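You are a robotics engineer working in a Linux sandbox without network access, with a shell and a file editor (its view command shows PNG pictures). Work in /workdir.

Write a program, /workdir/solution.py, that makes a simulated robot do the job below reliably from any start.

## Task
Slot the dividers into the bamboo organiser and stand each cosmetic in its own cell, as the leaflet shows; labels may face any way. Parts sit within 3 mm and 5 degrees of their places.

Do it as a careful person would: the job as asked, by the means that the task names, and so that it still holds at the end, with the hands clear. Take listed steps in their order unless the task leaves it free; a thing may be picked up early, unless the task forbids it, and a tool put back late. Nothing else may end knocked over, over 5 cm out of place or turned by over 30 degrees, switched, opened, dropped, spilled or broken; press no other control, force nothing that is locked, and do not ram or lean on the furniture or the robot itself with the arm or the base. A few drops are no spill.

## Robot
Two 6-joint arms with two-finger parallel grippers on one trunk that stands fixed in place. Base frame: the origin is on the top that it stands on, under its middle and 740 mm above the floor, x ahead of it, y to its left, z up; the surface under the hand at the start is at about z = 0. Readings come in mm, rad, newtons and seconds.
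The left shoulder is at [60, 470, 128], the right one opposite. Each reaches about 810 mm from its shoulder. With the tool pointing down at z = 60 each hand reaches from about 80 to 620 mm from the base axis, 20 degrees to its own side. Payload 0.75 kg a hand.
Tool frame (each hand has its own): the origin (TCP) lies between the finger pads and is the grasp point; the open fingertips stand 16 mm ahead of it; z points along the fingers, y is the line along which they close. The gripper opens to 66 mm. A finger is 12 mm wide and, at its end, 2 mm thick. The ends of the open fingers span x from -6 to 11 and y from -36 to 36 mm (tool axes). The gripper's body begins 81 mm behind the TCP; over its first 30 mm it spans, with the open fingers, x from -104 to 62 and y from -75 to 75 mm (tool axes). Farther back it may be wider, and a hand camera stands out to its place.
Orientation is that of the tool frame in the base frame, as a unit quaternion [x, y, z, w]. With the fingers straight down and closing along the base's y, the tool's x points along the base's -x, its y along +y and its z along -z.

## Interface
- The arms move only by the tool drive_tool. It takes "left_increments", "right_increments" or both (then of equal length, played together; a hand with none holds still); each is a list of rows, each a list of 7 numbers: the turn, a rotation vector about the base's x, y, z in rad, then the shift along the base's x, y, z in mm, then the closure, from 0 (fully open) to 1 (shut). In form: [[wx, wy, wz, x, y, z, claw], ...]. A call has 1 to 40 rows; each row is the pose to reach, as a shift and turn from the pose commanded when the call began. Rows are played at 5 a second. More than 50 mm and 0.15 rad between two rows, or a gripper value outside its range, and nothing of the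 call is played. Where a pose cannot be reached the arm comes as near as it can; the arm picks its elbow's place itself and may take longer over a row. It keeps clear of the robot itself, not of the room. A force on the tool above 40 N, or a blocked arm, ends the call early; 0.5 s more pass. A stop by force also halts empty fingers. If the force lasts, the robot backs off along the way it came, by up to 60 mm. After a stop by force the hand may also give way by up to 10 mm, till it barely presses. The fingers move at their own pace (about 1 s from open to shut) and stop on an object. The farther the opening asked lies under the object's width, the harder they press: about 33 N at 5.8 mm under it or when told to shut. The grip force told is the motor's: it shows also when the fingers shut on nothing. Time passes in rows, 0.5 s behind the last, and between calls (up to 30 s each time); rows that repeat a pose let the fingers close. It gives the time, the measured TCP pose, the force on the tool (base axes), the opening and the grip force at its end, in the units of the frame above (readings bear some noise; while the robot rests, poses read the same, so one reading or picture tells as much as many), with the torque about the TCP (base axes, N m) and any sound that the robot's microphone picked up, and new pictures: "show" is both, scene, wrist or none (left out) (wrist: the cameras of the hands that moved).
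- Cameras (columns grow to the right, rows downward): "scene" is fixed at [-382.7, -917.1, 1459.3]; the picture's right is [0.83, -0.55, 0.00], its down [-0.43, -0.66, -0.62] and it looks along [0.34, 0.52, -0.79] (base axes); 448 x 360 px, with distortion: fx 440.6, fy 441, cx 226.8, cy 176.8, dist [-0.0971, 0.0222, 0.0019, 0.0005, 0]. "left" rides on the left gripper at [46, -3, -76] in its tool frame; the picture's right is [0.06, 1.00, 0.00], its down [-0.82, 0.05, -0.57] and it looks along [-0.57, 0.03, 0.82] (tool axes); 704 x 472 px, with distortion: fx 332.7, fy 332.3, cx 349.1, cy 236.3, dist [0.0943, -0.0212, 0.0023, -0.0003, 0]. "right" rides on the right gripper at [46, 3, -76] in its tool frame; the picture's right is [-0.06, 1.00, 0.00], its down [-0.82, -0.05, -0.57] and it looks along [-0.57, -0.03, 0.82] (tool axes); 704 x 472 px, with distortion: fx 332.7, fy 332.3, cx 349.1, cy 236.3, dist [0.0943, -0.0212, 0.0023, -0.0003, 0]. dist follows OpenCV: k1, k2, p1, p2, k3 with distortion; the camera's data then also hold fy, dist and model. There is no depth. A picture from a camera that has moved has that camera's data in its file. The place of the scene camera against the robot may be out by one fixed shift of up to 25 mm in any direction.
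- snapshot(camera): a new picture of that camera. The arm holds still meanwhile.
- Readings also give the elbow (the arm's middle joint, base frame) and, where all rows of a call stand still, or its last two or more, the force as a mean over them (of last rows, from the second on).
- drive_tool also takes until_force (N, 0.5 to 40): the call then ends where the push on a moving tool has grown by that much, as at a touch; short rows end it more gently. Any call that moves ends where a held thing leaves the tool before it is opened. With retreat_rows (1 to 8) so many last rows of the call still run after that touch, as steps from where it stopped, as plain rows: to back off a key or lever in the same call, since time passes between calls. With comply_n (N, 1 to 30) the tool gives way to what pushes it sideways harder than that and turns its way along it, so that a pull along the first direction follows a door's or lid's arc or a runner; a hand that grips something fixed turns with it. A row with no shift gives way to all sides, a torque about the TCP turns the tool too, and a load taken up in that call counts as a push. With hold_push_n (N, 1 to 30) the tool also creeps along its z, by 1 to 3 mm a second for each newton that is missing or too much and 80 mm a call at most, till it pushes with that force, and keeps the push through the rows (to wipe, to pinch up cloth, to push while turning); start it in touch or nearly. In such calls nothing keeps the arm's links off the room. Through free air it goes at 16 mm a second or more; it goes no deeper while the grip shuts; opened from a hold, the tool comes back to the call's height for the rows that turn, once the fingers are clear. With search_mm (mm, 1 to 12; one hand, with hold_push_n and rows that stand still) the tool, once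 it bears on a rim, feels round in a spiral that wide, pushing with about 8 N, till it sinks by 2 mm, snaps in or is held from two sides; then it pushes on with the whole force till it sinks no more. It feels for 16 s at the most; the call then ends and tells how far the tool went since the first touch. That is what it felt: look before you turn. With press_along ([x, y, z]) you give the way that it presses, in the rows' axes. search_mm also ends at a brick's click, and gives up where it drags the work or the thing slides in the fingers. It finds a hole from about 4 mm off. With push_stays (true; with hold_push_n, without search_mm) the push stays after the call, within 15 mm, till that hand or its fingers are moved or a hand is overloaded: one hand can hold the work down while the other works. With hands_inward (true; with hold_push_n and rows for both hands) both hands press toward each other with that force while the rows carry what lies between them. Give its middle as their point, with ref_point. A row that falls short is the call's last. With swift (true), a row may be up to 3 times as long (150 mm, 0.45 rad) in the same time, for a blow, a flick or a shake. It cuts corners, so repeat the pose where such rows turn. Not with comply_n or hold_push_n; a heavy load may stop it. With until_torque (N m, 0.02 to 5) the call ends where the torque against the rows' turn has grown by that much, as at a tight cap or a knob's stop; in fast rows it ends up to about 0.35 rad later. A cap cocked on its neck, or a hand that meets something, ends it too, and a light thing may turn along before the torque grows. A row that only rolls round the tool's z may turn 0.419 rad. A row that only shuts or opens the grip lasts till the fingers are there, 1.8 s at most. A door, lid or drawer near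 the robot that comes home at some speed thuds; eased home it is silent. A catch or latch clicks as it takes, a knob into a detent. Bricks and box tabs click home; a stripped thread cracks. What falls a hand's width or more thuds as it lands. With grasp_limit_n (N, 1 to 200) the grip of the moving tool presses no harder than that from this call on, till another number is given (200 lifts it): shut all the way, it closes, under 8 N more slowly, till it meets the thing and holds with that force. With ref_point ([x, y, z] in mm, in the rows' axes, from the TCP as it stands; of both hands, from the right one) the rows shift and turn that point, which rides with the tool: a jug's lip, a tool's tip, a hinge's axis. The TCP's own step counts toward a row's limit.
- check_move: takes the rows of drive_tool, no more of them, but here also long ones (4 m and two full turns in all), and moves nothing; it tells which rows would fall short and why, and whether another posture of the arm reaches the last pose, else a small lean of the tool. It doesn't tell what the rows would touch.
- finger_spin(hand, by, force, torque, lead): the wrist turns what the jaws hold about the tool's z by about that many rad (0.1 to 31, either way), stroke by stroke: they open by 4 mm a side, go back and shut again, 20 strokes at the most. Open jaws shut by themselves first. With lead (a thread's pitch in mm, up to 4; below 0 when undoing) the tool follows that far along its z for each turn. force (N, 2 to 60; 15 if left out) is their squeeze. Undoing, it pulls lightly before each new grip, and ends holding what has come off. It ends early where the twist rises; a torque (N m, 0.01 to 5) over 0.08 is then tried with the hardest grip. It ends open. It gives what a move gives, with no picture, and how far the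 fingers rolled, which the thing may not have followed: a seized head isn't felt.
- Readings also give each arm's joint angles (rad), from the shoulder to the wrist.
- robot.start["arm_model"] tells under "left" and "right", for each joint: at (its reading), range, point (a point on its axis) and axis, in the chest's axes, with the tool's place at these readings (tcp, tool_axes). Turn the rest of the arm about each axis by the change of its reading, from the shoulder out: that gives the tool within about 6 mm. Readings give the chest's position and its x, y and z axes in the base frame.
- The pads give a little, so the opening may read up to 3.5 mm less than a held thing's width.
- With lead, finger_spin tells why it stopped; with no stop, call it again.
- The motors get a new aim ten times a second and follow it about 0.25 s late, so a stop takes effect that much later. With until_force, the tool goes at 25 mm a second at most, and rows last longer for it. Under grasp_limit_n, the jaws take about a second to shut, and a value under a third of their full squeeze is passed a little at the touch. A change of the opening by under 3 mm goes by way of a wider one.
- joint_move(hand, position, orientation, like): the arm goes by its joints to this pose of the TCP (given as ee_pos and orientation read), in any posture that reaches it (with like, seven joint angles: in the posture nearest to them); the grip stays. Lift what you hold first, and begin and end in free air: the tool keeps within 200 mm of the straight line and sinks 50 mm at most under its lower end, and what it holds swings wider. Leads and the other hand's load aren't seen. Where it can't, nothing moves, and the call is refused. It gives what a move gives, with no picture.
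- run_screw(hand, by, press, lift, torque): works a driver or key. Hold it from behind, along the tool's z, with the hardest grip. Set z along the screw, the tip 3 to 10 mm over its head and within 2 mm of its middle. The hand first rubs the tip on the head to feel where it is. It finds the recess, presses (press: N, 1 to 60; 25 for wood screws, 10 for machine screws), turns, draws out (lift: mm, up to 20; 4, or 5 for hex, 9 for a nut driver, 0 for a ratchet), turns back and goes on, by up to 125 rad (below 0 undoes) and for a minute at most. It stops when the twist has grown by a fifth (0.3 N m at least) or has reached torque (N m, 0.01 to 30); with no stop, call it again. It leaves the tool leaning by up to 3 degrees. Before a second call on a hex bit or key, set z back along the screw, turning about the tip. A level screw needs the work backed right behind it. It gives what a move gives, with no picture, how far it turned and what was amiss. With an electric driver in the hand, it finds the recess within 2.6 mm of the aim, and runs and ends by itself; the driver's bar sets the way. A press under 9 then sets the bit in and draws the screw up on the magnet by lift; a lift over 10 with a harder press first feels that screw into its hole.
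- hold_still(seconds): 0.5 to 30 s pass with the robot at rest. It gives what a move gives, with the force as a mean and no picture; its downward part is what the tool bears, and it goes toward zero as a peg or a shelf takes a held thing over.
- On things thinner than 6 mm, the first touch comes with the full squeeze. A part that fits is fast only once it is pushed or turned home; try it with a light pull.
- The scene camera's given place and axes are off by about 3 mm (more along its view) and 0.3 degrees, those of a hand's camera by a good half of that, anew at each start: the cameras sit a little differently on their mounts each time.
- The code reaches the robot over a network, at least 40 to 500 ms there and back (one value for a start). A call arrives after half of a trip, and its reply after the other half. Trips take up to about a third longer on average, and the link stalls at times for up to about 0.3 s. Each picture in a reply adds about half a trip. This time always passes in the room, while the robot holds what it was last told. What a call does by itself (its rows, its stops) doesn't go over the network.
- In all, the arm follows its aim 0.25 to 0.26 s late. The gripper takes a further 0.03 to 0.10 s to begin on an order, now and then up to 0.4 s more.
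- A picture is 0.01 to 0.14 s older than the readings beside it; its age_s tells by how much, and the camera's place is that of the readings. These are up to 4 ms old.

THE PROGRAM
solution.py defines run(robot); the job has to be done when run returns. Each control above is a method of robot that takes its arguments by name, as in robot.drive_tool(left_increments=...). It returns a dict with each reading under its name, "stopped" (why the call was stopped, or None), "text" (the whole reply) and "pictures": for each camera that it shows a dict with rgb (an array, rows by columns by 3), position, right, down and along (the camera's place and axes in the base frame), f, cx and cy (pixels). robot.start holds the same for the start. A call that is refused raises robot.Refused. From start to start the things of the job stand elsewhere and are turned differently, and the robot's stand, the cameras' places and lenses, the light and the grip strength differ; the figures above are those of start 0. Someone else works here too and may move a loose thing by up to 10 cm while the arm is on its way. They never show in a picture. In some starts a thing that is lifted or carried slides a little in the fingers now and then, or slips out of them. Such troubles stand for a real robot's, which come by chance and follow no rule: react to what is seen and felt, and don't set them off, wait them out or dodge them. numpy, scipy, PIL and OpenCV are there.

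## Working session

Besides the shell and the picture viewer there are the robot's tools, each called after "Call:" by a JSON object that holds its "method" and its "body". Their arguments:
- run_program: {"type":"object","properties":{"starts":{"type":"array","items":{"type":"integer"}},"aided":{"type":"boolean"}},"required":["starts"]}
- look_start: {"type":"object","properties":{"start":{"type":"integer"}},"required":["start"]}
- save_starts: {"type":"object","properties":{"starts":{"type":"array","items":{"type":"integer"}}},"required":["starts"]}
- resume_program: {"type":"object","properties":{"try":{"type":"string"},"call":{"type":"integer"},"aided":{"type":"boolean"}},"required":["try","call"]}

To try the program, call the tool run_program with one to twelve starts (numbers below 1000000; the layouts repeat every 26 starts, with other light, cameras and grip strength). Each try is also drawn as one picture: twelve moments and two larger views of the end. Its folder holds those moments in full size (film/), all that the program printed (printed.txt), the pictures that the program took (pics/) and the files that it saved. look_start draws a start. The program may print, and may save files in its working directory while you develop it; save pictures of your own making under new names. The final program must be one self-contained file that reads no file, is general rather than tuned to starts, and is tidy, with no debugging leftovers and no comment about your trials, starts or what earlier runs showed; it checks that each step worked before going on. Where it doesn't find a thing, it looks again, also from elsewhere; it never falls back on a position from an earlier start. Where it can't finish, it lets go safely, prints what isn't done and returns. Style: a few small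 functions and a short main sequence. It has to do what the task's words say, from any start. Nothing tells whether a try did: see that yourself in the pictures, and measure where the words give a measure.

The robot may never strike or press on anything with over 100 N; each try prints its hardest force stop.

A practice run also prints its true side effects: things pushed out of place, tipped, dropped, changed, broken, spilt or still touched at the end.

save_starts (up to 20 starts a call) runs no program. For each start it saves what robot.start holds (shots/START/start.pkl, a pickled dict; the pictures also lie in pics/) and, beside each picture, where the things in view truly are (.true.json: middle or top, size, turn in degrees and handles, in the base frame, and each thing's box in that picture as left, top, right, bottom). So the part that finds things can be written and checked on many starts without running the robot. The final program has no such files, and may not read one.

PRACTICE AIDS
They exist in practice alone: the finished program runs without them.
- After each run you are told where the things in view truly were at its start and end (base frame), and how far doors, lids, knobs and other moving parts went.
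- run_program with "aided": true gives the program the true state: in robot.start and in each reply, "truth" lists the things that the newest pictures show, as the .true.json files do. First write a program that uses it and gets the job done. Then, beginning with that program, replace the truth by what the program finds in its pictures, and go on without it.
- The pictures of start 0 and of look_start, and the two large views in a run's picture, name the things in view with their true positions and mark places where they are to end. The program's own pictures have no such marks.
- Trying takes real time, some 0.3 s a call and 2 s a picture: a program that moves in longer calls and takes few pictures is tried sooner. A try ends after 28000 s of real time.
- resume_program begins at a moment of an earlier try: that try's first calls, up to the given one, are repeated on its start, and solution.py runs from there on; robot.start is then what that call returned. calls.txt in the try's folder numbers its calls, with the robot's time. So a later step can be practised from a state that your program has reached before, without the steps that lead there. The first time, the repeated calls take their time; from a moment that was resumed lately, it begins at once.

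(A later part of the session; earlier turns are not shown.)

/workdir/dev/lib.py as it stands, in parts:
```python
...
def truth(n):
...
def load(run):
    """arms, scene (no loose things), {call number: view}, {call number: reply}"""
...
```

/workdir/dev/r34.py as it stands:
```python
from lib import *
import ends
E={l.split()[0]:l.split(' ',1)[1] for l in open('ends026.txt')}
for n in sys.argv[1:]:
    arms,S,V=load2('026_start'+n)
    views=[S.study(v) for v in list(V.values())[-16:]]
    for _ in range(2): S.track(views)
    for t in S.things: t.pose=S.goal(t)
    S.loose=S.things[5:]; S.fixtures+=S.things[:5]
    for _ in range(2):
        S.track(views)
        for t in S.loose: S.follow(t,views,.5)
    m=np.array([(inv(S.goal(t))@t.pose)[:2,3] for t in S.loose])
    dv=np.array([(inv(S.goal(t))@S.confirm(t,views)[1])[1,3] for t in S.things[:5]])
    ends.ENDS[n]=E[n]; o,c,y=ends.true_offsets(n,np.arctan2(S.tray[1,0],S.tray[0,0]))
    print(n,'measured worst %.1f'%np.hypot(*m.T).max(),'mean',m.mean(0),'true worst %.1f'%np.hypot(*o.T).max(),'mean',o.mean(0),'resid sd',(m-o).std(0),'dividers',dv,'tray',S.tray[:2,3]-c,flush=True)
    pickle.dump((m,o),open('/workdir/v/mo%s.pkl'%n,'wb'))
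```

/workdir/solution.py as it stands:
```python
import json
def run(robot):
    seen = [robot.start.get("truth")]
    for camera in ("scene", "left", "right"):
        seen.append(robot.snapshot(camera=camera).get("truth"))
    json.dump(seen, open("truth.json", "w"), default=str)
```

```bash
cd /workdir; cp dev/solution_029.py solution.py && cmp solution.py runs/029_start232/solution.py && echo restored; head -c 1500 runs/030_start226/truth.json; echo; python - <<'E'
import json
for r in ['030_start226','031_start231']:
    d=json.load(open(f'runs/{r}/truth.json'))
    for s in d:
        print(type(s), len(s) if s else None)
        if s:
            for t in (s if isinstance(s,list) else s.items()):
                print('   ',str(t)[:260])
E
```

```text
restored
[[{"name": "long divider", "centre": [360.0, -30.0, 34.0], "size": [171.0, 4.0, 36.0], "yaw": 90.0, "tilt": 0, "foot_top_z": [16.0, 52.0]}, {"name": "long divider", "centre": [316.0, -30.0, 34.0], "size": [171.0, 4.0, 36.0], "yaw": -90.0, "tilt": 0, "foot_top_z": [16.0, 52.0]}, {"name": "short divider", "centre": [337.0, 13.0, 34.0], "size": [127.0, 4.0, 36.0], "yaw": 0.0, "tilt": 1, "foot_top_z": [16.0, 52.0]}, {"name": "short divider", "centre": [338.0, -74.0, 34.0], "size": [127.0, 4.0, 36.0], "yaw": 0.0, "tilt": 0, "foot_top_z": [16.0, 52.0]}, {"name": "short divider", "centre": [337.0, -31.0, 34.0], "size": [127.0, 4.0, 36.0], "yaw": 0.0, "tilt": 0, "foot_top_z": [16.0, 52.0]}, {"name": "primer bottle", "centre": [381.0, 36.0, 66.0], "size": [32.0, 32.0, 100.0], "yaw": 0.0, "tilt": 0, "foot_top_z": [16.0, 116.0]}, {"name": "face mist", "centre": [381.0, -8.0, 70.0], "size": [30.0, 30.0, 108.0], "yaw": 68.0, "tilt": 0, "foot_top_z": [16.0, 124.0]}, {"name": "lip gloss", "centre": [380.0, -51.0, 65.0],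 "size": [22.0, 22.0, 98.0], "yaw": 135.0, "tilt": 0, "foot_top_z": [16.0, 114.0]}, {"name": "kabuki brush", "centre": [382.0, -94.0, 62.0], "size": [34.0, 34.0, 91.0], "yaw": 177.0, "tilt": 0, "foot_top_z": [16.0, 107.0]}, {"name": "red lipstick", "centre": [338.0, 38.0, 54.0], "size": [22.0, 22.0, 76.0], "yaw": -138.0, "tilt": 0, "foot_top_z": [16.0, 92.0]}, {"name": "pink lipstick", "centre": [337.0, -6.0, 54.0], "size": [22.0, 22.0, 76.0], "yaw": 7.0, "tilt": 0, "foot_top
<class 'list'> 16
    {'name': 'long divider', 'centre': [360.0, -30.0, 34.0], 'size': [171.0, 4.0, 36.0], 'yaw': 90.0, 'tilt': 0, 'foot_top_z': [16.0, 52.0]}
    {'name': 'long divider', 'centre': [316.0, -30.0, 34.0], 'size': [171.0, 4.0, 36.0], 'yaw': -90.0, 'tilt': 0, 'foot_top_z': [16.0, 52.0]}
    {'name': 'short divider', 'centre': [337.0, 13.0, 34.0], 'size': [127.0, 4.0, 36.0], 'yaw': 0.0, 'tilt': 1, 'foot_top_z': [16.0, 52.0]}
    {'name': 'short divider', 'centre': [338.0, -74.0, 34.0], 'size': [127.0, 4.0, 36.0], 'yaw': 0.0, 'tilt': 0, 'foot_top_z': [16.0, 52.0]}
    {'name': 'short divider', 'centre': [337.0, -31.0, 34.0], 'size': [127.0, 4.0, 36.0], 'yaw': 0.0, 'tilt': 0, 'foot_top_z': [16.0, 52.0]}
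    {'name': 'primer bottle', 'centre': [381.0, 36.0, 66.0], 'size': [32.0, 32.0, 100.0], 'yaw': 0.0, 'tilt': 0, 'foot_top_z': [16.0, 116.0]}
    {'name': 'face mist', 'centre': [381.0, -8.0, 70.0], 'size': [30.0, 30.0, 108.0], 'yaw': 68.0, 'tilt': 0, 'foot_top_z': [16.0, 124.0]}
    {'name': 'lip gloss', 'centre': [380.0, -51.0, 65.0], 'size': [22.0, 22.0, 98.0], 'yaw': 135.0, 'tilt': 0, 'foot_top_z': [16.0, 114.0]}
    {'name': 'kabuki brush', 'centre': [382.0, -94.0, 62.0], 'size': [34.0, 34.0, 91.0], 'yaw': 177.0, 'tilt': 0, 'foot_top_z': [16.0, 107.0]}
    {'name': 'red lipstick', 'centre': [338.0, 38.0, 54.0], 'size': [22.0, 22.0, 76.0], 'yaw': -138.0, 'tilt': 0, 'foot_top_z': [16.0, 92.0]}
    {'name': 'pink lipstick', 'centre': [337.0, -6.0, 54.0], 'size': [22.0, 22.0, 76.0], 'yaw': 7.0, 'tilt': 0, 'foot_top_z': [16.0, 92.0]}
    {'name': 'orange lipstick', 'centre': [339.0, -52.0, 54.0], 'size': [22.0, 22.0, 76.0], 'yaw': -74.0, 'tilt': 0, 'foot_top_z': [16.0, 92.0]}
    {'name': 'blush stick', 'centre': [336.0, -95.0, 51.0], 'size': [29.0, 29.0, 70.0], 'yaw': 149.0, 'tilt': 0, 'foot_top_z': [16.0, 86.0]}
    {'name': 'blue nail varnish', 'centre': [292.0, 38.0, 53.0], 'size': [30.0, 30.0, 74.0], 'yaw': -59.0, 'tilt': 0, 'foot_top_z': [16.0, 90.0]}
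    {'name': 'green nail varnish', 'centre': [294.0, -7.0, 53.0], 'size': [30.0, 30.0, 74.0], 'yaw': -44.0, 'tilt': 0, 'foot_top_z': [16.0, 90.0]}
    {'name': 'yellow nail varnish', 'centre': [292.0, -51.0, 53.0], 'size': [30.0, 30.0, 74.0], 'yaw': 135.0, 'tilt': 0, 'foot_top_z': [16.0, 90.0]}
<class 'list'> 16
    {'name': 'long divider', 'centre': [360.0, -30.0, 34.0], 'size': [171.0, 4.0, 36.0], 'yaw': 90.0, 'tilt': 0, 'foot_top_z': [16.0, 52.0]}
    {'name': 'long divider', 'centre': [316.0, -30.0, 34.0], 'size': [171.0, 4.0, 36.0], 'yaw': -90.0, 'tilt': 0, 'foot_top_z': [16.0, 52.0]}
    {'name': 'short divider', 'centre': [337.0, 13.0, 34.0], 'size': [127.0, 4.0, 36.0], 'yaw': 0.0, 'tilt': 1, 'foot_top_z': [16.0, 52.0]}
    {'name': 'short divider', 'centre': [338.0, -74.0, 34.0], 'size': [127.0, 4.0, 36.0], 'yaw': 0.0, 'tilt': 0, 'foot_top_z': [16.0, 52.0]}
    {'name': 'short divider', 'centre': [337.0, -31.0, 34.0], 'size': [127.0, 4.0, 36.0], 'yaw': 0.0, 'tilt': 0, 'foot_top_z': [16.0, 52.0]}
    {'name': 'primer bottle', 'centre': [381.0, 36.0, 66.0], 'size': [32.0, 32.0, 100.0], 'yaw': 0.0, 'tilt': 0, 'foot_top_z': [16.0, 116.0]}
    {'name': 'face mist', 'centre': [381.0, -8.0, 70.0], 'size': [30.0, 30.0, 108.0], 'yaw': 68.0, 'tilt': 0, 'foot_top_z': [16.0, 124.0]}
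    {'name': 'lip gloss', 'centre': [380.0, -51.0, 65.0], 'size': [22.0, 22.0, 98.0], 'yaw': 135.0, 'tilt': 0, 'foot_top_z': [16.0, 114.0]}
    {'name': 'kabuki brush', 'centre': [382.0, -94.0, 62.0], 'size': [34.0, 34.0, 91.0], 'yaw': 177.0, 'tilt': 0, 'foot_top_z': [16.0, 107.0]}
    {'name': 'red lipstick', 'centre': [338.0, 38.0, 54.0], 'size': [22.0, 22.0, 76.0], 'yaw': -138.0, 'tilt': 0, 'foot_top_z': [16.0, 92.0]}
    {'name': 'pink lipstick', 'centre': [337.0, -6.0, 54.0], 'size': [22.0, 22.0, 76.0], 'yaw': 7.0, 'tilt': 0, 'foot_top_z': [16.0, 92.0]}
    {'name': 'orange lipstick', 'centre': [339.0, -52.0, 54.0], 'size': [22.0, 22.0, 76.0], 'yaw': -74.0, 'tilt': 0, 'foot_top_z': [16.0, 92.0]}
    {'name': 'blush stick', 'centre': [336.0, -95.0, 51.0], 'size': [29.0, 29.0, 70.0], 'yaw': 149.0, 'tilt': 0, 'foot_top_z': [16.0, 86.0]}
    {'name': 'blue nail varnish', 'centre': [292.0, 38.0, 53.0], 'size': [30.0, 30.0, 74.0], 'yaw': -59.0, 'tilt': 0, 'foot_top_z': [16.0, 90.0]}
    {'name': 'green nail varnish', 'centre': [294.0, -7.0, 53.0], 'size': [30.0, 30.0, 74.0], 'yaw': -44.0, 'tilt': 0, 'foot_top_z': [16.0, 90.0]}
    {'name': 'yellow nail varnish', 'centre': [292.0, -51.0, 53.0], 'size': [30.0, 30.0, 74.0], 'yaw': 135.0, 'tilt': 0, 'foot_top_z': [16.0, 90.0]}
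<class 'list'> 16
    {'name': 'long divider', 'centre': [360.0, -30.0, 34.0], 'size': [171.0, 4.0, 36.0], 'yaw': 90.0, 'tilt': 0, 'foot_top_z': [16.0, 52.0]}
    {'name': 'long divider', 'centre': [316.0, -30.0, 34.0], 'size': [171.0, 4.0, 36.0], 'yaw': -90.0, 'tilt': 0, 'foot_top_z': [16.0, 52.0]}
    {'name': 'short divider', 'centre': [337.0, 13.0, 34.0], 'size': [127.0, 4.0, 36.0], 'yaw': 0.0, 'tilt': 1, 'foot_top_z': [16.0, 52.0]}
    {'name': 'short divider', 'centre': [338.0, -74.0, 34.0], 'size': [127.0, 4.0, 36.0], 'yaw': 0.0, 'tilt': 0, 'foot_top_z': [16.0, 52.0]}
    {'name': 'short divider', 'centre': [337.0, -31.0, 34.0], 'size': [127.0, 4.0, 36.0], 'yaw': 0.0, 'tilt': 0, 'foot_top_z': [16.0, 52.0]}
    {'name': 'primer bottle', 'centre': [381.0, 36.0, 66.0], 'size': [32.0, 32.0, 100.0], 'yaw': 0.0, 'tilt': 0, 'foot_top_z': [16.0, 116.0]}
    {'name': 'face mist', 'centre': [381.0, -8.0, 70.0], 'size': [30.0, 30.0, 108.0], 'yaw': 68.0, 'tilt': 0, 'foot_top_z': [16.0, 124.0]}
    {'name': 'lip gloss', 'centre': [380.0, -51.0, 65.0], 'size': [22.0, 22.0, 98.0], 'yaw': 135.0, 'tilt': 0, 'foot_top_z': [16.0, 114.0]}
    {'name': 'kabuki brush', 'centre': [382.0, -94.0, 62.0], 'size': [34.0, 34.0, 91.0], 'yaw': 177.0, 'tilt': 0, 'foot_top_z': [16.0, 107.0]}
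    {'name': 'red lipstick', 'centre': [338.0, 38.0, 54.0], 'size': [22.0, 22.0, 76.0], 'yaw': -138.0, 'tilt': 0, 'foot_top_z': [16.0, 92.0]}
    {'name': 'pink lipstick', 'centre': [337.0, -6.0, 54.0], 'size': [22.0, 22.0, 76.0], 'yaw': 7.0, 'tilt': 0, 'foot_top_z': [16.0, 92.0]}
    {'name': 'orange lipstick', 'centre': [339.0, -52.0, 54.0], 'size': [22.0, 22.0, 76.0], 'yaw': -74.0, 'tilt': 0, 'foot_top_z': [16.0, 92.0]}
    {'name': 'blush stick', 'centre': [336.0, -95.0, 51.0], 'size': [29.0, 29.0, 70.0], 'yaw': 149.0, 'tilt': 0, 'foot_top_z': [16.0, 86.0]}
    {'name': 'blue nail varnish', 'centre': [292.0, 38.0, 53.0], 'size': [30.0, 30.0, 74.0], 'yaw': -59.0, 'tilt': 0, 'foot_top_z': [16.0, 90.0]}
    {'name': 'green nail varnish', 'centre': [294.0, -7.0, 53.0], 'size': [30.0, 30.0, 74.0], 'yaw': -44.0, 'tilt': 0, 'foot_top_z': [16.0, 90.0]}
    {'name': 'yellow nail varnish', 'centre': [292.0, -51.0, 53.0], 'size': [30.0, 30.0, 74.0], 'yaw': 135.0, 'tilt': 0, 'foot_top_z': [16.0, 90.0]}
<class 'list'> 16
    {'name': 'long divider', 'centre': [360.0, -30.0, 34.0], 'size': [171.0, 4.0, 36.0], 'yaw': 90.0, 'tilt': 0, 'foot_top_z': [16.0, 52.0]}
    {'name': 'long divider', 'centre': [316.0, -30.0, 34.0], 'size': [171.0, 4.0, 36.0], 'yaw': -90.0, 'tilt': 0, 'foot_top_z': [16.0, 52.0]}
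    {'name': 'short divider', 'centre': [337.0, 13.0, 34.0], 'size': [127.0, 4.0, 36.0], 'yaw': 0.0, 'tilt': 1, 'foot_top_z': [16.0, 52.0]}
    {'name': 'short divider', 'centre': [338.0, -74.0, 34.0], 'size': [127.0, 4.0, 36.0], 'yaw': 0.0, 'tilt': 0, 'foot_top_z': [16.0, 52.0]}
    {'name': 'short divider', 'centre': [337.0, -31.0, 34.0], 'size': [127.0, 4.0, 36.0], 'yaw': 0.0, 'tilt': 0, 'foot_top_z': [16.0, 52.0]}
    {'name': 'primer bottle', 'centre': [381.0, 36.0, 66.0], 'size': [32.0, 32.0, 100.0], 'yaw': 0.0, 'tilt': 0, 'foot_top_z': [16.0, 116.0]}
    {'name': 'face mist', 'centre': [381.0, -8.0, 70.0], 'size': [30.0, 30.0, 108.0], 'yaw': 68.0, 'tilt': 0, 'foot_top_z': [16.0, 124.0]}
    {'name': 'lip gloss', 'centre': [380.0, -51.0, 65.0], 'size': [22.0, 22.0, 98.0], 'yaw': 135.0, 'tilt': 0, 'foot_top_z': [16.0, 114.0]}
    {'name': 'kabuki brush', 'centre': [382.0, -94.0, 62.0], 'size': [34.0, 34.0, 91.0], 'yaw': 177.0, 'tilt': 0, 'foot_top_z': [16.0, 107.0]}
    {'name': 'red lipstick', 'centre': [338.0, 38.0, 54.0], 'size': [22.0, 22.0, 76.0], 'yaw': -138.0, 'tilt': 0, 'foot_top_z': [16.0, 92.0]}
    {'name': 'pink lipstick', 'centre': [337.0, -6.0, 54.0], 'size': [22.0, 22.0, 76.0], 'yaw': 7.0, 'tilt': 0, 'foot_top_z': [16.0, 92.0]}
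    {'name': 'orange lipstick', 'centre': [339.0, -52.0, 54.0], 'size': [22.0, 22.0, 76.0], 'yaw': -74.0, 'tilt': 0, 'foot_top_z': [16.0, 92.0]}
    {'name': 'blush stick', 'centre': [336.0, -95.0, 51.0], 'size': [29.0, 29.0, 70.0], 'yaw': 149.0, 'tilt': 0, 'foot_top_z': [16.0, 86.0]}
    {'name': 'blue nail varnish', 'centre': [292.0, 38.0, 53.0], 'size': [30.0, 30.0, 74.0], 'yaw': -59.0, 'tilt': 0, 'foot_top_z': [16.0, 90.0]}
    {'name': 'green nail varnish', 'centre': [294.0, -7.0, 53.0], 'size': [30.0, 30.0, 74.0], 'yaw': -44.0, 'tilt': 0, 'foot_top_z': [16.0, 90.0]}
    {'name': 'yellow nail varnish', 'centre': [292.0, -51.0, 53.0], 'size': [30.0, 30.0, 74.0], 'yaw': 135.0, 'tilt': 0, 'foot_top_z': [16.0, 90.0]}
<class 'list'> 16
    {'name': 'long divider', 'centre': [272.0, 15.0, 34.0], 'size': [171.0, 4.0, 36.0], 'yaw': -91.0, 'tilt': 0, 'foot_top_z': [16.0, 52.0]}
    {'name': 'long divider', 'centre': [316.0, 15.0, 34.0], 'size': [171.0, 4.0, 36.0], 'yaw': -91.0, 'tilt': 0, 'foot_top_z': [16.0, 52.0]}
    {'name': 'short divider', 'centre': [295.0, 58.0, 34.0], 'size': [127.0, 4.0, 36.0], 'yaw': -1.0, 'tilt': 0, 'foot_top_z': [16.0, 52.0]}
    {'name': 'short divider', 'centre': [294.0, 14.0, 34.0], 'size': [127.0, 4.0, 36.0], 'yaw': -1.0, 'tilt': 0, 'foot_top_z': [16.0, 52.0]}
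    {'name': 'short divider', 'centre': [294.0, -30.0, 34.0], 'size': [127.0, 4.0, 36.0], 'yaw': -1.0, 'tilt': 0, 'foot_top_z': [16.0, 52.0]}
    {'name': 'primer bottle', 'centre': [337.0, 81.0, 66.0], 'size': [32.0, 32.0, 100.0], 'yaw': 44.0, 'tilt': 0, 'foot_top_z': [16.0, 116.0]}
    {'name': 'face mist', 'centre': [338.0, 37.0, 70.0], 'size': [30.0, 30.0, 108.0], 'yaw': -146.0, 'tilt': 0, 'foot_top_z': [16.0, 124.0]}
    {'name': 'lip gloss', 'centre': [337.0, -6.0, 65.0], 'size': [22.0, 22.0, 98.0], 'yaw': -61.0, 'tilt': 0, 'foot_top_z': [16.0, 114.0]}
    {'name': 'kabuki brush', 'centre': [338.0, -49.0, 62.0], 'size': [34.0, 34.0, 91.0], 'yaw': 105.0, 'tilt': 0, 'foot_top_z': [16.0, 107.0]}
    {'name': 'red lipstick', 'centre': [293.0, 81.0, 54.0], 'size': [22.0, 22.0, 76.0], 'yaw': 97.0, 'tilt': 0, 'foot_top_z': [16.0, 92.0]}
    {'name': 'pink lipstick', 'centre': [295.0, 38.0, 54.0], 'size': [22.0, 22.0, 76.0], 'yaw': -15.0, 'tilt': 0, 'foot_top_z': [16.0, 92.0]}
    {'name': 'orange lipstick', 'centre': [293.0, -6.0, 54.0], 'size': [22.0, 22.0, 76.0], 'yaw': 64.0, 'tilt': 0, 'foot_top_z': [16.0, 92.0]}
    {'name': 'blush stick', 'centre': [292.0, -50.0, 51.0], 'size': [29.0, 29.0, 70.0], 'yaw': 175.0, 'tilt': 0, 'foot_top_z': [16.0, 86.0]}
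    {'name': 'blue nail varnish', 'centre': [251.0, 82.0, 53.0], 'size': [30.0, 30.0, 74.0], 'yaw': 31.0, 'tilt': 0, 'foot_top_z': [16.0, 90.0]}
    {'name': 'green nail varnish', 'centre': [250.0, 37.0, 53.0], 'size': [30.0, 30.0, 74.0], 'yaw': 167.0, 'tilt': 0, 'foot_top_z': [16.0, 90.0]}
    {'name': 'yellow nail varnish', 'centre': [250.0, -6.0, 53.0], 'size': [30.0, 30.0, 74.0], 'yaw': 143.0, 'tilt': 0, 'foot_top_z': [16.0, 90.0]}
<class 'list'> 16
    {'name': 'long divider', 'centre': [272.0, 15.0, 34.0], 'size': [171.0, 4.0, 36.0], 'yaw': -91.0, 'tilt': 0, 'foot_top_z': [16.0, 52.0]}
    {'name': 'long divider', 'centre': [316.0, 15.0, 34.0], 'size': [171.0, 4.0, 36.0], 'yaw': -91.0, 'tilt': 0, 'foot_top_z': [16.0, 52.0]}
    {'name': 'short divider', 'centre': [295.0, 58.0, 34.0], 'size': [127.0, 4.0, 36.0], 'yaw': -1.0, 'tilt': 0, 'foot_top_z': [16.0, 52.0]}
    {'name': 'short divider', 'centre': [294.0, 14.0, 34.0], 'size': [127.0, 4.0, 36.0], 'yaw': -1.0, 'tilt': 0, 'foot_top_z': [16.0, 52.0]}
    {'name': 'short divider', 'centre': [294.0, -30.0, 34.0], 'size': [127.0, 4.0, 36.0], 'yaw': -1.0, 'tilt': 0, 'foot_top_z': [16.0, 52.0]}
    {'name': 'primer bottle', 'centre': [337.0, 81.0, 66.0], 'size': [32.0, 32.0, 100.0], 'yaw': 44.0, 'tilt': 0, 'foot_top_z': [16.0, 116.0]}
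    {'name': 'face mist', 'centre': [338.0, 37.0, 70.0], 'size': [30.0, 30.0, 108.0], 'yaw': -146.0, 'tilt': 0, 'foot_top_z': [16.0, 124.0]}
    {'name': 'lip gloss', 'centre': [337.0, -6.0, 65.0], 'size': [22.0, 22.0, 98.0], 'yaw': -61.0, 'tilt': 0, 'foot_top_z': [16.0, 114.0]}
    {'name': 'kabuki brush', 'centre': [338.0, -49.0, 62.0], 'size': [34.0, 34.0, 91.0], 'yaw': 105.0, 'tilt': 0, 'foot_top_z': [16.0, 107.0]}
    {'name': 'red lipstick', 'centre': [293.0, 81.0, 54.0], 'size': [22.0, 22.0, 76.0], 'yaw': 97.0, 'tilt': 0, 'foot_top_z': [16.0, 92.0]}
    {'name': 'pink lipstick', 'centre': [295.0, 38.0, 54.0], 'size': [22.0, 22.0, 76.0], 'yaw': -15.0, 'tilt': 0, 'foot_top_z': [16.0, 92.0]}
    {'name': 'orange lipstick', 'centre': [293.0, -6.0, 54.0], 'size': [22.0, 22.0, 76.0], 'yaw': 64.0, 'tilt': 0, 'foot_top_z': [16.0, 92.0]}
    {'name': 'blush stick', 'centre': [292.0, -50.0, 51.0], 'size': [29.0, 29.0, 70.0], 'yaw': 175.0, 'tilt': 0, 'foot_top_z': [16.0, 86.0]}
    {'name': 'blue nail varnish', 'centre': [251.0, 82.0, 53.0], 'size': [30.0, 30.0, 74.0], 'yaw': 31.0, 'tilt': 0, 'foot_top_z': [16.0, 90.0]}
    {'name': 'green nail varnish', 'centre': [250.0, 37.0, 53.0], 'size': [30.0, 30.0, 74.0], 'yaw': 167.0, 'tilt': 0, 'foot_top_z': [16.0, 90.0]}
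    {'name': 'yellow nail varnish', 'centre': [250.0, -6.0, 53.0], 'size': [30.0, 30.0, 74.0], 'yaw': 143.0, 'tilt': 0, 'foot_top_z': [16.0, 90.0]}
<class 'list'> 16
    {'name': 'long divider', 'centre': [272.0, 15.0, 34.0], 'size': [171.0, 4.0, 36.0], 'yaw': -91.0, 'tilt': 0, 'foot_top_z': [16.0, 52.0]}
    {'name': 'long divider', 'centre': [316.0, 15.0, 34.0], 'size': [171.0, 4.0, 36.0], 'yaw': -91.0, 'tilt': 0, 'foot_top_z': [16.0, 52.0]}
    {'name': 'short divider', 'centre': [295.0, 58.0, 34.0], 'size': [127.0, 4.0, 36.0], 'yaw': -1.0, 'tilt': 0, 'foot_top_z': [16.0, 52.0]}
    {'name': 'short divider', 'centre': [294.0, 14.0, 34.0], 'size': [127.0, 4.0, 36.0], 'yaw': -1.0, 'tilt': 0, 'foot_top_z': [16.0, 52.0]}
    {'name': 'short divider', 'centre': [294.0, -30.0, 34.0], 'size': [127.0, 4.0, 36.0], 'yaw': -1.0, 'tilt': 0, 'foot_top_z': [16.0, 52.0]}
    {'name': 'primer bottle', 'centre': [337.0, 81.0, 66.0], 'size': [32.0, 32.0, 100.0], 'yaw': 44.0, 'tilt': 0, 'foot_top_z': [16.0, 116.0]}
    {'name': 'face mist', 'centre': [338.0, 37.0, 70.0], 'size': [30.0, 30.0, 108.0], 'yaw': -146.0, 'tilt': 0, 'foot_top_z': [16.0, 124.0]}
    {'name': 'lip gloss', 'centre': [337.0, -6.0, 65.0], 'size': [22.0, 22.0, 98.0], 'yaw': -61.0, 'tilt': 0, 'foot_top_z': [16.0, 114.0]}
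    {'name': 'kabuki brush', 'centre': [338.0, -49.0, 62.0], 'size': [34.0, 34.0, 91.0], 'yaw': 105.0, 'tilt': 0, 'foot_top_z': [16.0, 107.0]}
    {'name': 'red lipstick', 'centre': [293.0, 81.0, 54.0], 'size': [22.0, 22.0, 76.0], 'yaw': 97.0, 'tilt': 0, 'foot_top_z': [16.0, 92.0]}
    {'name': 'pink lipstick', 'centre': [295.0, 38.0, 54.0], 'size': [22.0, 22.0, 76.0], 'yaw': -15.0, 'tilt': 0, 'foot_top_z': [16.0, 92.0]}
    {'name': 'orange lipstick', 'centre': [293.0, -6.0, 54.0], 'size': [22.0, 22.0, 76.0], 'yaw': 64.0, 'tilt': 0, 'foot_top_z': [16.0, 92.0]}
    {'name': 'blush stick', 'centre': [292.0, -50.0, 51.0], 'size': [29.0, 29.0, 70.0], 'yaw': 175.0, 'tilt': 0, 'foot_top_z': [16.0, 86.0]}
    {'name': 'blue nail varnish', 'centre': [251.0, 82.0, 53.0], 'size': [30.0, 30.0, 74.0], 'yaw': 31.0, 'tilt': 0, 'foot_top_z': [16.0, 90.0]}
    {'name': 'green nail varnish', 'centre': [250.0, 37.0, 53.0], 'size': [30.0, 30.0, 74.0], 'yaw': 167.0, 'tilt': 0, 'foot_top_z': [16.0, 90.0]}
    {'name': 'yellow nail varnish', 'centre': [250.0, -6.0, 53.0], 'size': [30.0, 30.0, 74.0], 'yaw': 143.0, 'tilt': 0, 'foot_top_z': [16.0, 90.0]}
<class 'list'> 16
    {'name': 'long divider', 'centre': [272.0, 15.0, 34.0], 'size': [171.0, 4.0, 36.0], 'yaw': -91.0, 'tilt': 0, 'foot_top_z': [16.0, 52.0]}
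    {'name': 'long divider', 'centre': [316.0, 15.0, 34.0], 'size': [171.0, 4.0, 36.0], 'yaw': -91.0, 'tilt': 0, 'foot_top_z': [16.0, 52.0]}
    {'name': 'short divider', 'centre': [295.0, 58.0, 34.0], 'size': [127.0, 4.0, 36.0], 'yaw': -1.0, 'tilt': 0, 'foot_top_z': [16.0, 52.0]}
    {'name': 'short divider', 'centre': [294.0, 14.0, 34.0], 'size': [127.0, 4.0, 36.0], 'yaw': -1.0, 'tilt': 0, 'foot_top_z': [16.0, 52.0]}
    {'name': 'short divider', 'centre': [294.0, -30.0, 34.0], 'size': [127.0, 4.0, 36.0], 'yaw': -1.0, 'tilt': 0, 'foot_top_z': [16.0, 52.0]}
    {'name': 'primer bottle', 'centre': [337.0, 81.0, 66.0], 'size': [32.0, 32.0, 100.0], 'yaw': 44.0, 'tilt': 0, 'foot_top_z': [16.0, 116.0]}
    {'name': 'face mist', 'centre': [338.0, 37.0, 70.0], 'size': [30.0, 30.0, 108.0], 'yaw': -146.0, 'tilt': 0, 'foot_top_z': [16.0, 124.0]}
    {'name': 'lip gloss', 'centre': [337.0, -6.0, 65.0], 'size': [22.0, 22.0, 98.0], 'yaw': -61.0, 'tilt': 0, 'foot_top_z': [16.0, 114.0]}
    {'name': 'kabuki brush', 'centre': [338.0, -49.0, 62.0], 'size': [34.0, 34.0, 91.0], 'yaw': 105.0, 'tilt': 0, 'foot_top_z': [16.0, 107.0]}
    {'name': 'red lipstick', 'centre': [293.0, 81.0, 54.0], 'size': [22.0, 22.0, 76.0], 'yaw': 97.0, 'tilt': 0, 'foot_top_z': [16.0, 92.0]}
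    {'name': 'pink lipstick', 'centre': [295.0, 38.0, 54.0], 'size': [22.0, 22.0, 76.0], 'yaw': -15.0, 'tilt': 0, 'foot_top_z': [16.0, 92.0]}
    {'name': 'orange lipstick', 'centre': [293.0, -6.0, 54.0], 'size': [22.0, 22.0, 76.0], 'yaw': 64.0, 'tilt': 0, 'foot_top_z': [16.0, 92.0]}
    {'name': 'blush stick', 'centre': [292.0, -50.0, 51.0], 'size': [29.0, 29.0, 70.0], 'yaw': 175.0, 'tilt': 0, 'foot_top_z': [16.0, 86.0]}
    {'name': 'blue nail varnish', 'centre': [251.0, 82.0, 53.0], 'size': [30.0, 30.0, 74.0], 'yaw': 31.0, 'tilt': 0, 'foot_top_z': [16.0, 90.0]}
    {'name': 'green nail varnish', 'centre': [250.0, 37.0, 53.0], 'size': [30.0, 30.0, 74.0], 'yaw': 167.0, 'tilt': 0, 'foot_top_z': [16.0, 90.0]}
    {'name': 'yellow nail varnish', 'centre': [250.0, -6.0, 53.0], 'size': [30.0, 30.0, 74.0], 'yaw': 143.0, 'tilt': 0, 'foot_top_z': [16.0, 90.0]}
```

```bash
cd /workdir; ls shots | head -50; ls shots/$(ls shots | head -1) shots/$(ls shots | head -1)/pics; python - <<'E'
import json,glob
f=sorted(glob.glob('shots/*/pics/*.true.json'))[0]
d=json.load(open(f))
print(f, type(d))
if isinstance(d,dict): print(d.keys())
print([t.get('name') for t in (d if isinstance(d,list) else d.get('things',[]))])
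E
cat dev/chk.py; cd dev; python chk.py < ends029.txt
```

```text
0
1
10
11
12
13
14
15
16
17
18
19
2
20
21
211
212
213
214
215
216
217
218
219
22
220
221
222
23
24
25
26
27
28
29
3
4
5
6
7
8
9
shots/0:
pics
start.pkl

shots/0/pics:
000_left.json
000_left.png
000_left.true.json
000_right.json
000_right.png
000_right.true.json
000_scene.json
000_scene.png
000_scene.true.json
shots/0/pics/000_left.true.json <class 'dict'>
dict_keys(['time_s', 'things'])
['long divider', 'long divider', 'short divider', 'short divider', 'short divider', 'primer bottle', 'face mist', 'lip gloss', 'kabuki brush', 'red lipstick', 'pink lipstick', 'orange lipstick', 'blush stick', 'blue nail varnish', 'green nail varnish', 'yellow nail varnish']
"""reads 'name numbers...' lines: true end positions; prints the worst offset from the cell centres"""
import sys,numpy as np,ends
for l in sys.stdin:
    n,_,v=l.strip().partition(' ')
    if v:
        ends.ENDS[n]=v; o,c,y=ends.true_offsets(n); d=np.hypot(*o.T); print(n,'worst %.1f (#%d) rms %.1f'%(d.max(),d.argmax(),np.sqrt((d**2).mean())),'mean',np.round(o.mean(0),1),'centre',np.round(c),'yaw %.1f'%np.degrees(y))
223 worst 2.1 (#10) rms 1.3 mean [0. 1.] centre [343.  22.] yaw -0.5
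224 worst 2.7 (#7) rms 1.7 mean [-0.5  0.8] centre [284.  71.] yaw 0.0
225 worst 1.9 (#6) rms 1.1 mean [-0.2  0.2] centre [336.  22.] yaw -0.8
226 worst 3.0 (#8) rms 2.1 mean [-0.4  1.5] centre [338. -30.] yaw 0.5
227 worst 2.5 (#7) rms 1.4 mean [-0.3  0.4] centre [343.  68.] yaw 0.0
228 worst 2.1 (#10) rms 1.2 mean [0.3 0.2] centre [344.  67.] yaw 0.5
229 worst 2.5 (#9) rms 1.5 mean [-0.6  1. ] centre [293.  70.] yaw -1.3
230 worst 1.9 (#0) rms 1.4 mean [0.2 0.8] centre [344.  70.] yaw 0.5
231 worst 3.0 (#3) rms 1.9 mean [-0.6  1.4] centre [294.  14.] yaw -0.5
232 worst 2.6 (#2) rms 1.4 mean [-0.5  0.9] centre [334.  37.] yaw 2.1
233 worst 2.2 (#9) rms 1.3 mean [-0.3  0.3] centre [300.  71.] yaw -1.0
234 worst 1.9 (#9) rms 1.4 mean [-0.   0.6] centre [290.  23.] yaw 1.3
```

View /workdir/runs/029_start226/film.png

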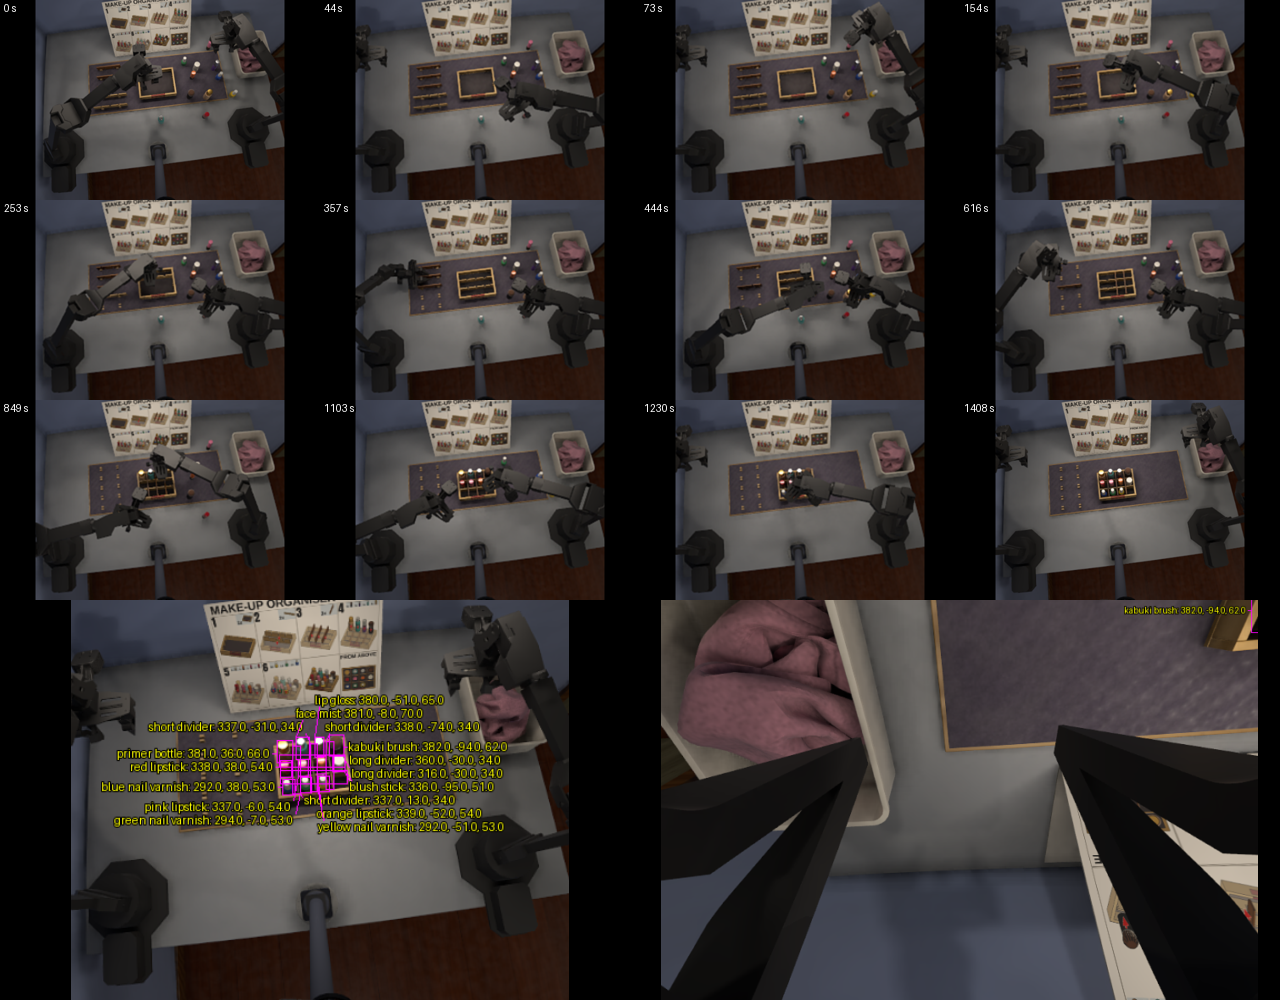

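```bash
cd /workdir/dev && ls src && wc -l src/* && cat r34.py && cat lib.py && cat ends.py | head -40 | cut -c1-200
```

```text
ls: cannot access 'src': No such file or directory
```

Call:
{"method": "save_starts", "body": {"starts": [223,224,225,226,227,228,229,230,231,232,233,234]}}

```text
shots/223: start.pkl, pics/000_scene.true.json, pics/000_right.true.json, pics/000_left.true.json
shots/224: start.pkl, pics/000_scene.true.json, pics/000_right.true.json, pics/000_left.true.json
shots/225: start.pkl, pics/000_scene.true.json, pics/000_right.true.json, pics/000_left.true.json
shots/226: start.pkl, pics/000_scene.true.json, pics/000_right.true.json, pics/000_left.true.json
shots/227: start.pkl, pics/000_scene.true.json, pics/000_right.true.json, pics/000_left.true.json
shots/228: start.pkl, pics/000_scene.true.json, pics/000_right.true.json, pics/000_left.true.json
shots/229: start.pkl, pics/000_scene.true.json, pics/000_right.true.json, pics/000_left.true.json
shots/230: start.pkl, pics/000_scene.true.json, pics/000_right.true.json, pics/000_left.true.json
shots/231: start.pkl, pics/000_scene.true.json, pics/000_right.true.json, pics/000_left.true.json
shots/232: start.pkl, pics/000_scene.true.json, pics/000_right.true.json, pics/000_left.true.json
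shots/233: start.pkl, pics/000_scene.true.json, pics/000_right.true.json, pics/000_left.true.json
shots/234: start.pkl, pics/000_scene.true.json, pics/000_right.true.json, pics/000_left.true.json
```

```bash
cd /workdir && ls . src dev | head -150 && wc -l src/* && diff -r src dev/src_029 && echo same; cat dev/r34.py; cat dev/lib.py; cat dev/ends.py | cut -c1-160 | tail -25
```

```text
.:
dev
pics
runs
shots
solution.py
src
start0
v

dev:
a.txt
b.txt
base_explore.py
body.pkl
body2.pkl
body3.pkl
both.sh
build.py
calib.pkl
chk.py
colours.pkl
cover.py
crop.py
drop.py
dropc.py
e1.py
e2.py
e3.py
e4.py
e5.py
e6.py
e7.py
edge.py
edges.pkl
ends.py
ends026.txt
ends029.txt
fits.pkl
geo.py
held216.pkl
kin.py
lib.py
m_div.py
m_obs.py
m_probe.py
m_survey.py
mont.py
p1.py
p2.py
p3.py
p4.py
p5.py
pics.py
pics2.py
plot.py
q1.py
q10.py
q11.py
q12.py
q13.py
q14.py
q15.py
q16.py
q17.py
q18.py
q19.py
q2.py
q3.py
q4.py
q5.py
q6.py
q7.py
q8.py
q9.py
r1.py
r10.py
r11.py
r12.py
r13.py
r14.py
r15.py
r15b.py
r16.py
r2.py
r20.py
r21.py
r22.py
r23.py
r24.py
r3.py
r30.py
r31.py
r32.py
r33.py
r34.py
r35.py
r36.py
r4.py
r5.py
r6.py
r7.py
r8.py
r9.py
reg.py
smoke.py
solution_026.py
solution_029.py
src_022
src_023
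src_025
src_026
src_026pre
src_029
src_before_relay
sub.py
t1.py
t10.py
t11.py
t12.py
t13.py
t14.py
t15.py
t16.py
t17.py
t18.py
t19.py
t2.py
t20.py
t21.py
t22.py
t23.py
t24.py
t25.py
t3.py
t4.py
t5.py
t6.py
t7.py
t8.py
t9.py
u1.py
u10.py
u11.py
u2.py
u3.py
u4.py
u5.py
u6.py
u7.py
   88 src/a_core.py
  143 src/b_arm.py
  138 src/c_vision.py
   70 src/d_kit.py
  141 src/e_things.py
  133 src/f_colour.py
  249 src/g_scene.py
  259 src/h_plan.py
  275 src/i_handle.py
  107 src/z_main.py
 1603 total
same
from lib import *
import ends
E={l.split()[0]:l.split(' ',1)[1] for l in open('ends026.txt')}
for n in sys.argv[1:]:
    arms,S,V=load2('026_start'+n)
    views=[S.study(v) for v in list(V.values())[-16:]]
    for _ in range(2): S.track(views)
    for t in S.things: t.pose=S.goal(t)
    S.loose=S.things[5:]; S.fixtures+=S.things[:5]
    for _ in range(2):
        S.track(views)
        for t in S.loose: S.follow(t,views,.5)
    m=np.array([(inv(S.goal(t))@t.pose)[:2,3] for t in S.loose])
    dv=np.array([(inv(S.goal(t))@S.confirm(t,views)[1])[1,3] for t in S.things[:5]])
    ends.ENDS[n]=E[n]; o,c,y=ends.true_offsets(n,np.arctan2(S.tray[1,0],S.tray[0,0]))
    print(n,'measured worst %.1f'%np.hypot(*m.T).max(),'mean',m.mean(0),'true worst %.1f'%np.hypot(*o.T).max(),'mean',o.mean(0),'resid sd',(m-o).std(0),'dividers',dv,'tray',S.tray[:2,3]-c,flush=True)
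    pickle.dump((m,o),open('/workdir/v/mo%s.pkl'%n,'wb'))
import glob,sys,pickle,json,os
sys.path.insert(0,'/workdir/dev')
for _f in sorted(glob.glob('/workdir/src/[a-y]_*.py')): exec(compile(open(_f).read(),_f,'exec'))
np.set_printoptions(precision=2,suppress=True,linewidth=200)
class Fake:
    def __init__(s,start): s.start=start
def shot(n): return pickle.load(open(f'/workdir/shots/{n}/start.pkl','rb'))
def unpack(r):
    r=dict(r); r['pictures']={k:{**p,'rgb':cv2.imdecode(p['rgb'],1)} for k,p in r['pictures'].items()}; return r
def log(run):
    return pickle.load(open(f'/workdir/runs/{run}/log.pkl','rb'))
SHOW=np.array([57.3,57.3,57.3,1,1,1])
def note(*w,skip=False):
    if os.environ.get('V') and not skip: print(*[np.round(x,2) if isinstance(x,(float,np.ndarray)) else x for x in w])
class End(Exception): pass
class Replay:
    class Refused(Exception): pass
    def __init__(s,run):
        d=log(run); s.start=unpack(d['start']); s.calls=d['calls']; s.n=0
    def __getattr__(s,name):
        def call(**k):
            if s.n>=len(s.calls): raise End
            nm,a,r=s.calls[s.n]; s.n+=1
            assert nm==name,(s.n,nm,name)
            return unpack(r)
        return call
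RUNS=['008_start0','008_start17']+['009_start%d'%n for n in (1,2,4,6,10,11,14,15,19,20,21,23)]
def survey_views(run,allv=False):
    d=log(run); F=Fake(unpack(d['start'])); arms=[Arm(F,s) for s in('left','right')]; views=[]
    for nm,a,r in d['calls']:
        if nm=='snapshot':
            A=arms[a['camera']=='right']; F.snapshot=lambda camera,r=r:unpack(r); views.append(A.look())
        else:
            for A in arms: A.read(r)
    if run.startswith('008') and not allv: views=views[:7]+views[13:22]
    return arms,views
def truth(n):
    out={}
    for m in (n%26,n%26+26):
      for f in glob.glob(f'/workdir/shots/{m}/pics/*.true.json'):
        if m!=n%26 and n<26: continue
        for t in json.load(open(f))['things']:
            if 'divider' in t['name']: out.setdefault('dividers',set()).add(tuple(t['centre']))
            else: out[t['name']]=t
    return out
def calibrated(run,allv=False):
    arms,views=survey_views(run,allv); tray,board,A=pickle.load(open('/workdir/dev/calib.pkl','rb'))[run]
    for a,e in zip(arms,A): a.error=e
    for v in views: v.align()
    return arms,views,tray,board
NAMES=['primer bottle','face mist','lip gloss','kabuki brush','red lipstick','pink lipstick','orange lipstick','blush stick','blue nail varnish','green nail varnish','yellow nail varnish']
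def true_tray(n):
    d=min(truth(n)['dividers']); return flat(295+50*round((d[0]+92-295)/50),d[1]-245,0) if len(truth(n)['dividers'])<5 and (d[0]-203)%50==0 or len(truth(n)['dividers'])==5 else None
def rectified(v,O,U,W,ur,wr,S,grid=10,gam=.7):
    u=np.arange(ur[0],ur[1],1/S); w=np.arange(wr[1],wr[0],-1/S); P=np.array(O)+u[None,:,None]*np.array(U)+w[:,None,None]*np.array(W)
    im=cv2.remap(np.uint8(255*(v.rgb[:,:,::-1]/255)**gam),v.project(P.reshape(-1,3)).reshape(len(w),len(u),2).astype(np.float32),None,cv2.INTER_CUBIC); ov=im.copy()
    if grid:
      for a in range(int(np.ceil(ur[0]/grid))*grid,ur[1],grid):
        x=int(round((a-ur[0])*S)); cv2.line(ov,(x,0),(x,im.shape[0]),(0,255,255))
      for a in range(int(np.ceil(wr[0]/grid))*grid,wr[1],grid):
        y=int(round((wr[1]-a)*S)); cv2.line(ov,(0,y),(im.shape[1],y),(0,255,255)); cv2.putText(im,str(a),(0,y+3),0,.33,(0,255,0))
    return cv2.addWeighted(im,.8,ov,.2,0)
def load(run):
    """arms, scene (no loose things), {call number: view}, {call number: reply}"""
    d=log(run); F=Fake(unpack(d['start'])); arms=[Arm(F,s) for s in('left','right')]; V={}
    for n,(nm,a,r) in enumerate(d['calls'],1):
        if nm=='snapshot':
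            A=arms[a['camera']=='right']; F.snapshot=lambda camera,r=r:unpack(r); V[n]=A.look()
        else:
            for A in arms:
                if A.side+'_increments' in a: A.read(r)
    first=list(V.values())[:16]; f=f'/workdir/runs/{run}/calib.pkl'; g=globals(); real=g['calibrate']
    if not os.path.exists(f): pickle.dump((*real(arms,first),[a.error for a in arms]),open(f,'wb'))
    tray,board,E=pickle.load(open(f,'rb'))
    for a,e in zip(arms,E): a.error=e
    for v in V.values(): v.align()
    g['calibrate']=lambda a,v:(tray,board); S=Scene(arms,first); g['calibrate']=real; S.first=first
    return arms,S,V,{n:c[2] for n,c in enumerate(d['calls'],1)}
def drawn(v,things,others=(),box=None,s=1):
    im=cv2.resize(np.uint8(255*(v.rgb[:,:,::-1]/255)**.7),None,fx=s,fy=s,interpolation=cv2.INTER_CUBIC)
    for t in things:
        m=t.outline((inv(v.camera)@t.pose)[None])[0][:,0]; m=m[in_sight(v,carry(v.camera,m),[t,*others])]
        for p in (v.pixels(m)+.5)*s-.5: cv2.circle(im,tuple(np.int32(np.round(p))),1,(0,255,0),-1)
    im=im[::-1,::-1]
    return im.copy() if box is None else im[int(box[1]*s):int(box[3]*s),int(box[0]*s):int(box[2]*s)].copy()
def load2(run,gaps={}):
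    """as load, from a run's pics folder; views keyed by picture number"""
    F=Fake(shot(int(run.split('start')[1]))); arms=[Arm(F,s) for s in('left','right')]; V={}
    for f in sorted(glob.glob(f'/workdir/runs/{run}/pics/*.json'),key=lambda f:int(f.split('/')[-1].split('_')[0])):
        n,side=f.split('/')[-1][:-5].split('_')
        if int(n)==0: continue
        p=json.load(open(f)); p['rgb']=cv2.imread(f[:-5]+'.png')[:,:,::-1]; A=arms[side=='right']
        A.q=A.joints_for(camera_pose(p)@inv(A.mount)); A.gap=gaps.get(int(n),66); V[int(n)]=View(A,p)
    first=list(V.values())[:16]; f=f'/workdir/runs/{run}/calib.pkl'; g=globals(); real=g['calibrate']
    if not os.path.exists(f): pickle.dump((*real(arms,first),[a.error for a in arms]),open(f,'wb'))
    tray,board,E=pickle.load(open(f,'rb'))
    for a,e in zip(arms,E): a.error=e
    for v in V.values(): v.align()
    g['calibrate']=lambda a,v:(tray,board); S=Scene(arms,first); g['calibrate']=real; S.first=first
    return arms,S,V
"""True end positions as reported: five dividers, eleven cosmetics."""
import numpy as np
ENDS={
'017_start5':"318 -30 274 -30 295 -74 296 -30 296 14 340 34 339 -7 339 -51 340 -96 295 35 295 -9 296 -51 295 -96 253 37 251 -10 251 -52",
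'017_start17':"367 18 323 18 346 -26 346 18 346 62 390 85 389 41 390 -4 390 -46 346 87 345 40 345 -3 346 -47 301 85 301 42 302 -4",
'017_start2':"366 18 323 18 345 -26 345 18 345 62 387 86 387 40 390 -3 388 -47 344 86 346 42 344 -3 345 -47 301 85 301 40 300 -3",
'017_start14':"365 72 321 73 343 29 343 72 344 116 387 139 386 95 387 51 389 8 342 139 340 95 342 50 343 7 298 139 297 95 300 51",
'017_start3':"366 70 322 70 344 25 343 70 344 114 388 135 388 90 388 49 387 4 345 135 344 93 343 49 341 3 300 137 298 92 299 48",
}
def true_offsets(run,yaw=None):
    a=np.array(ENDS[run].split(),float).reshape(-1,2); d,c=a[:5],a[5:]
    centre=d.mean(0)
    if yaw is None:
        nom=np.round((d-centre)/22)*22; e=d-centre-nom
        yaw=(nom[:,0]*e[:,1]-nom[:,1]*e[:,0]).sum()/(nom**2).sum()
    R=np.array([[np.cos(yaw),-np.sin(yaw)],[np.sin(yaw),np.cos(yaw)]])
    cells=np.array([(44*(1-k//4),44*(1.5-k%4)) for k in range(11)])
    return (c-centre)@R-cells,centre,yaw
```

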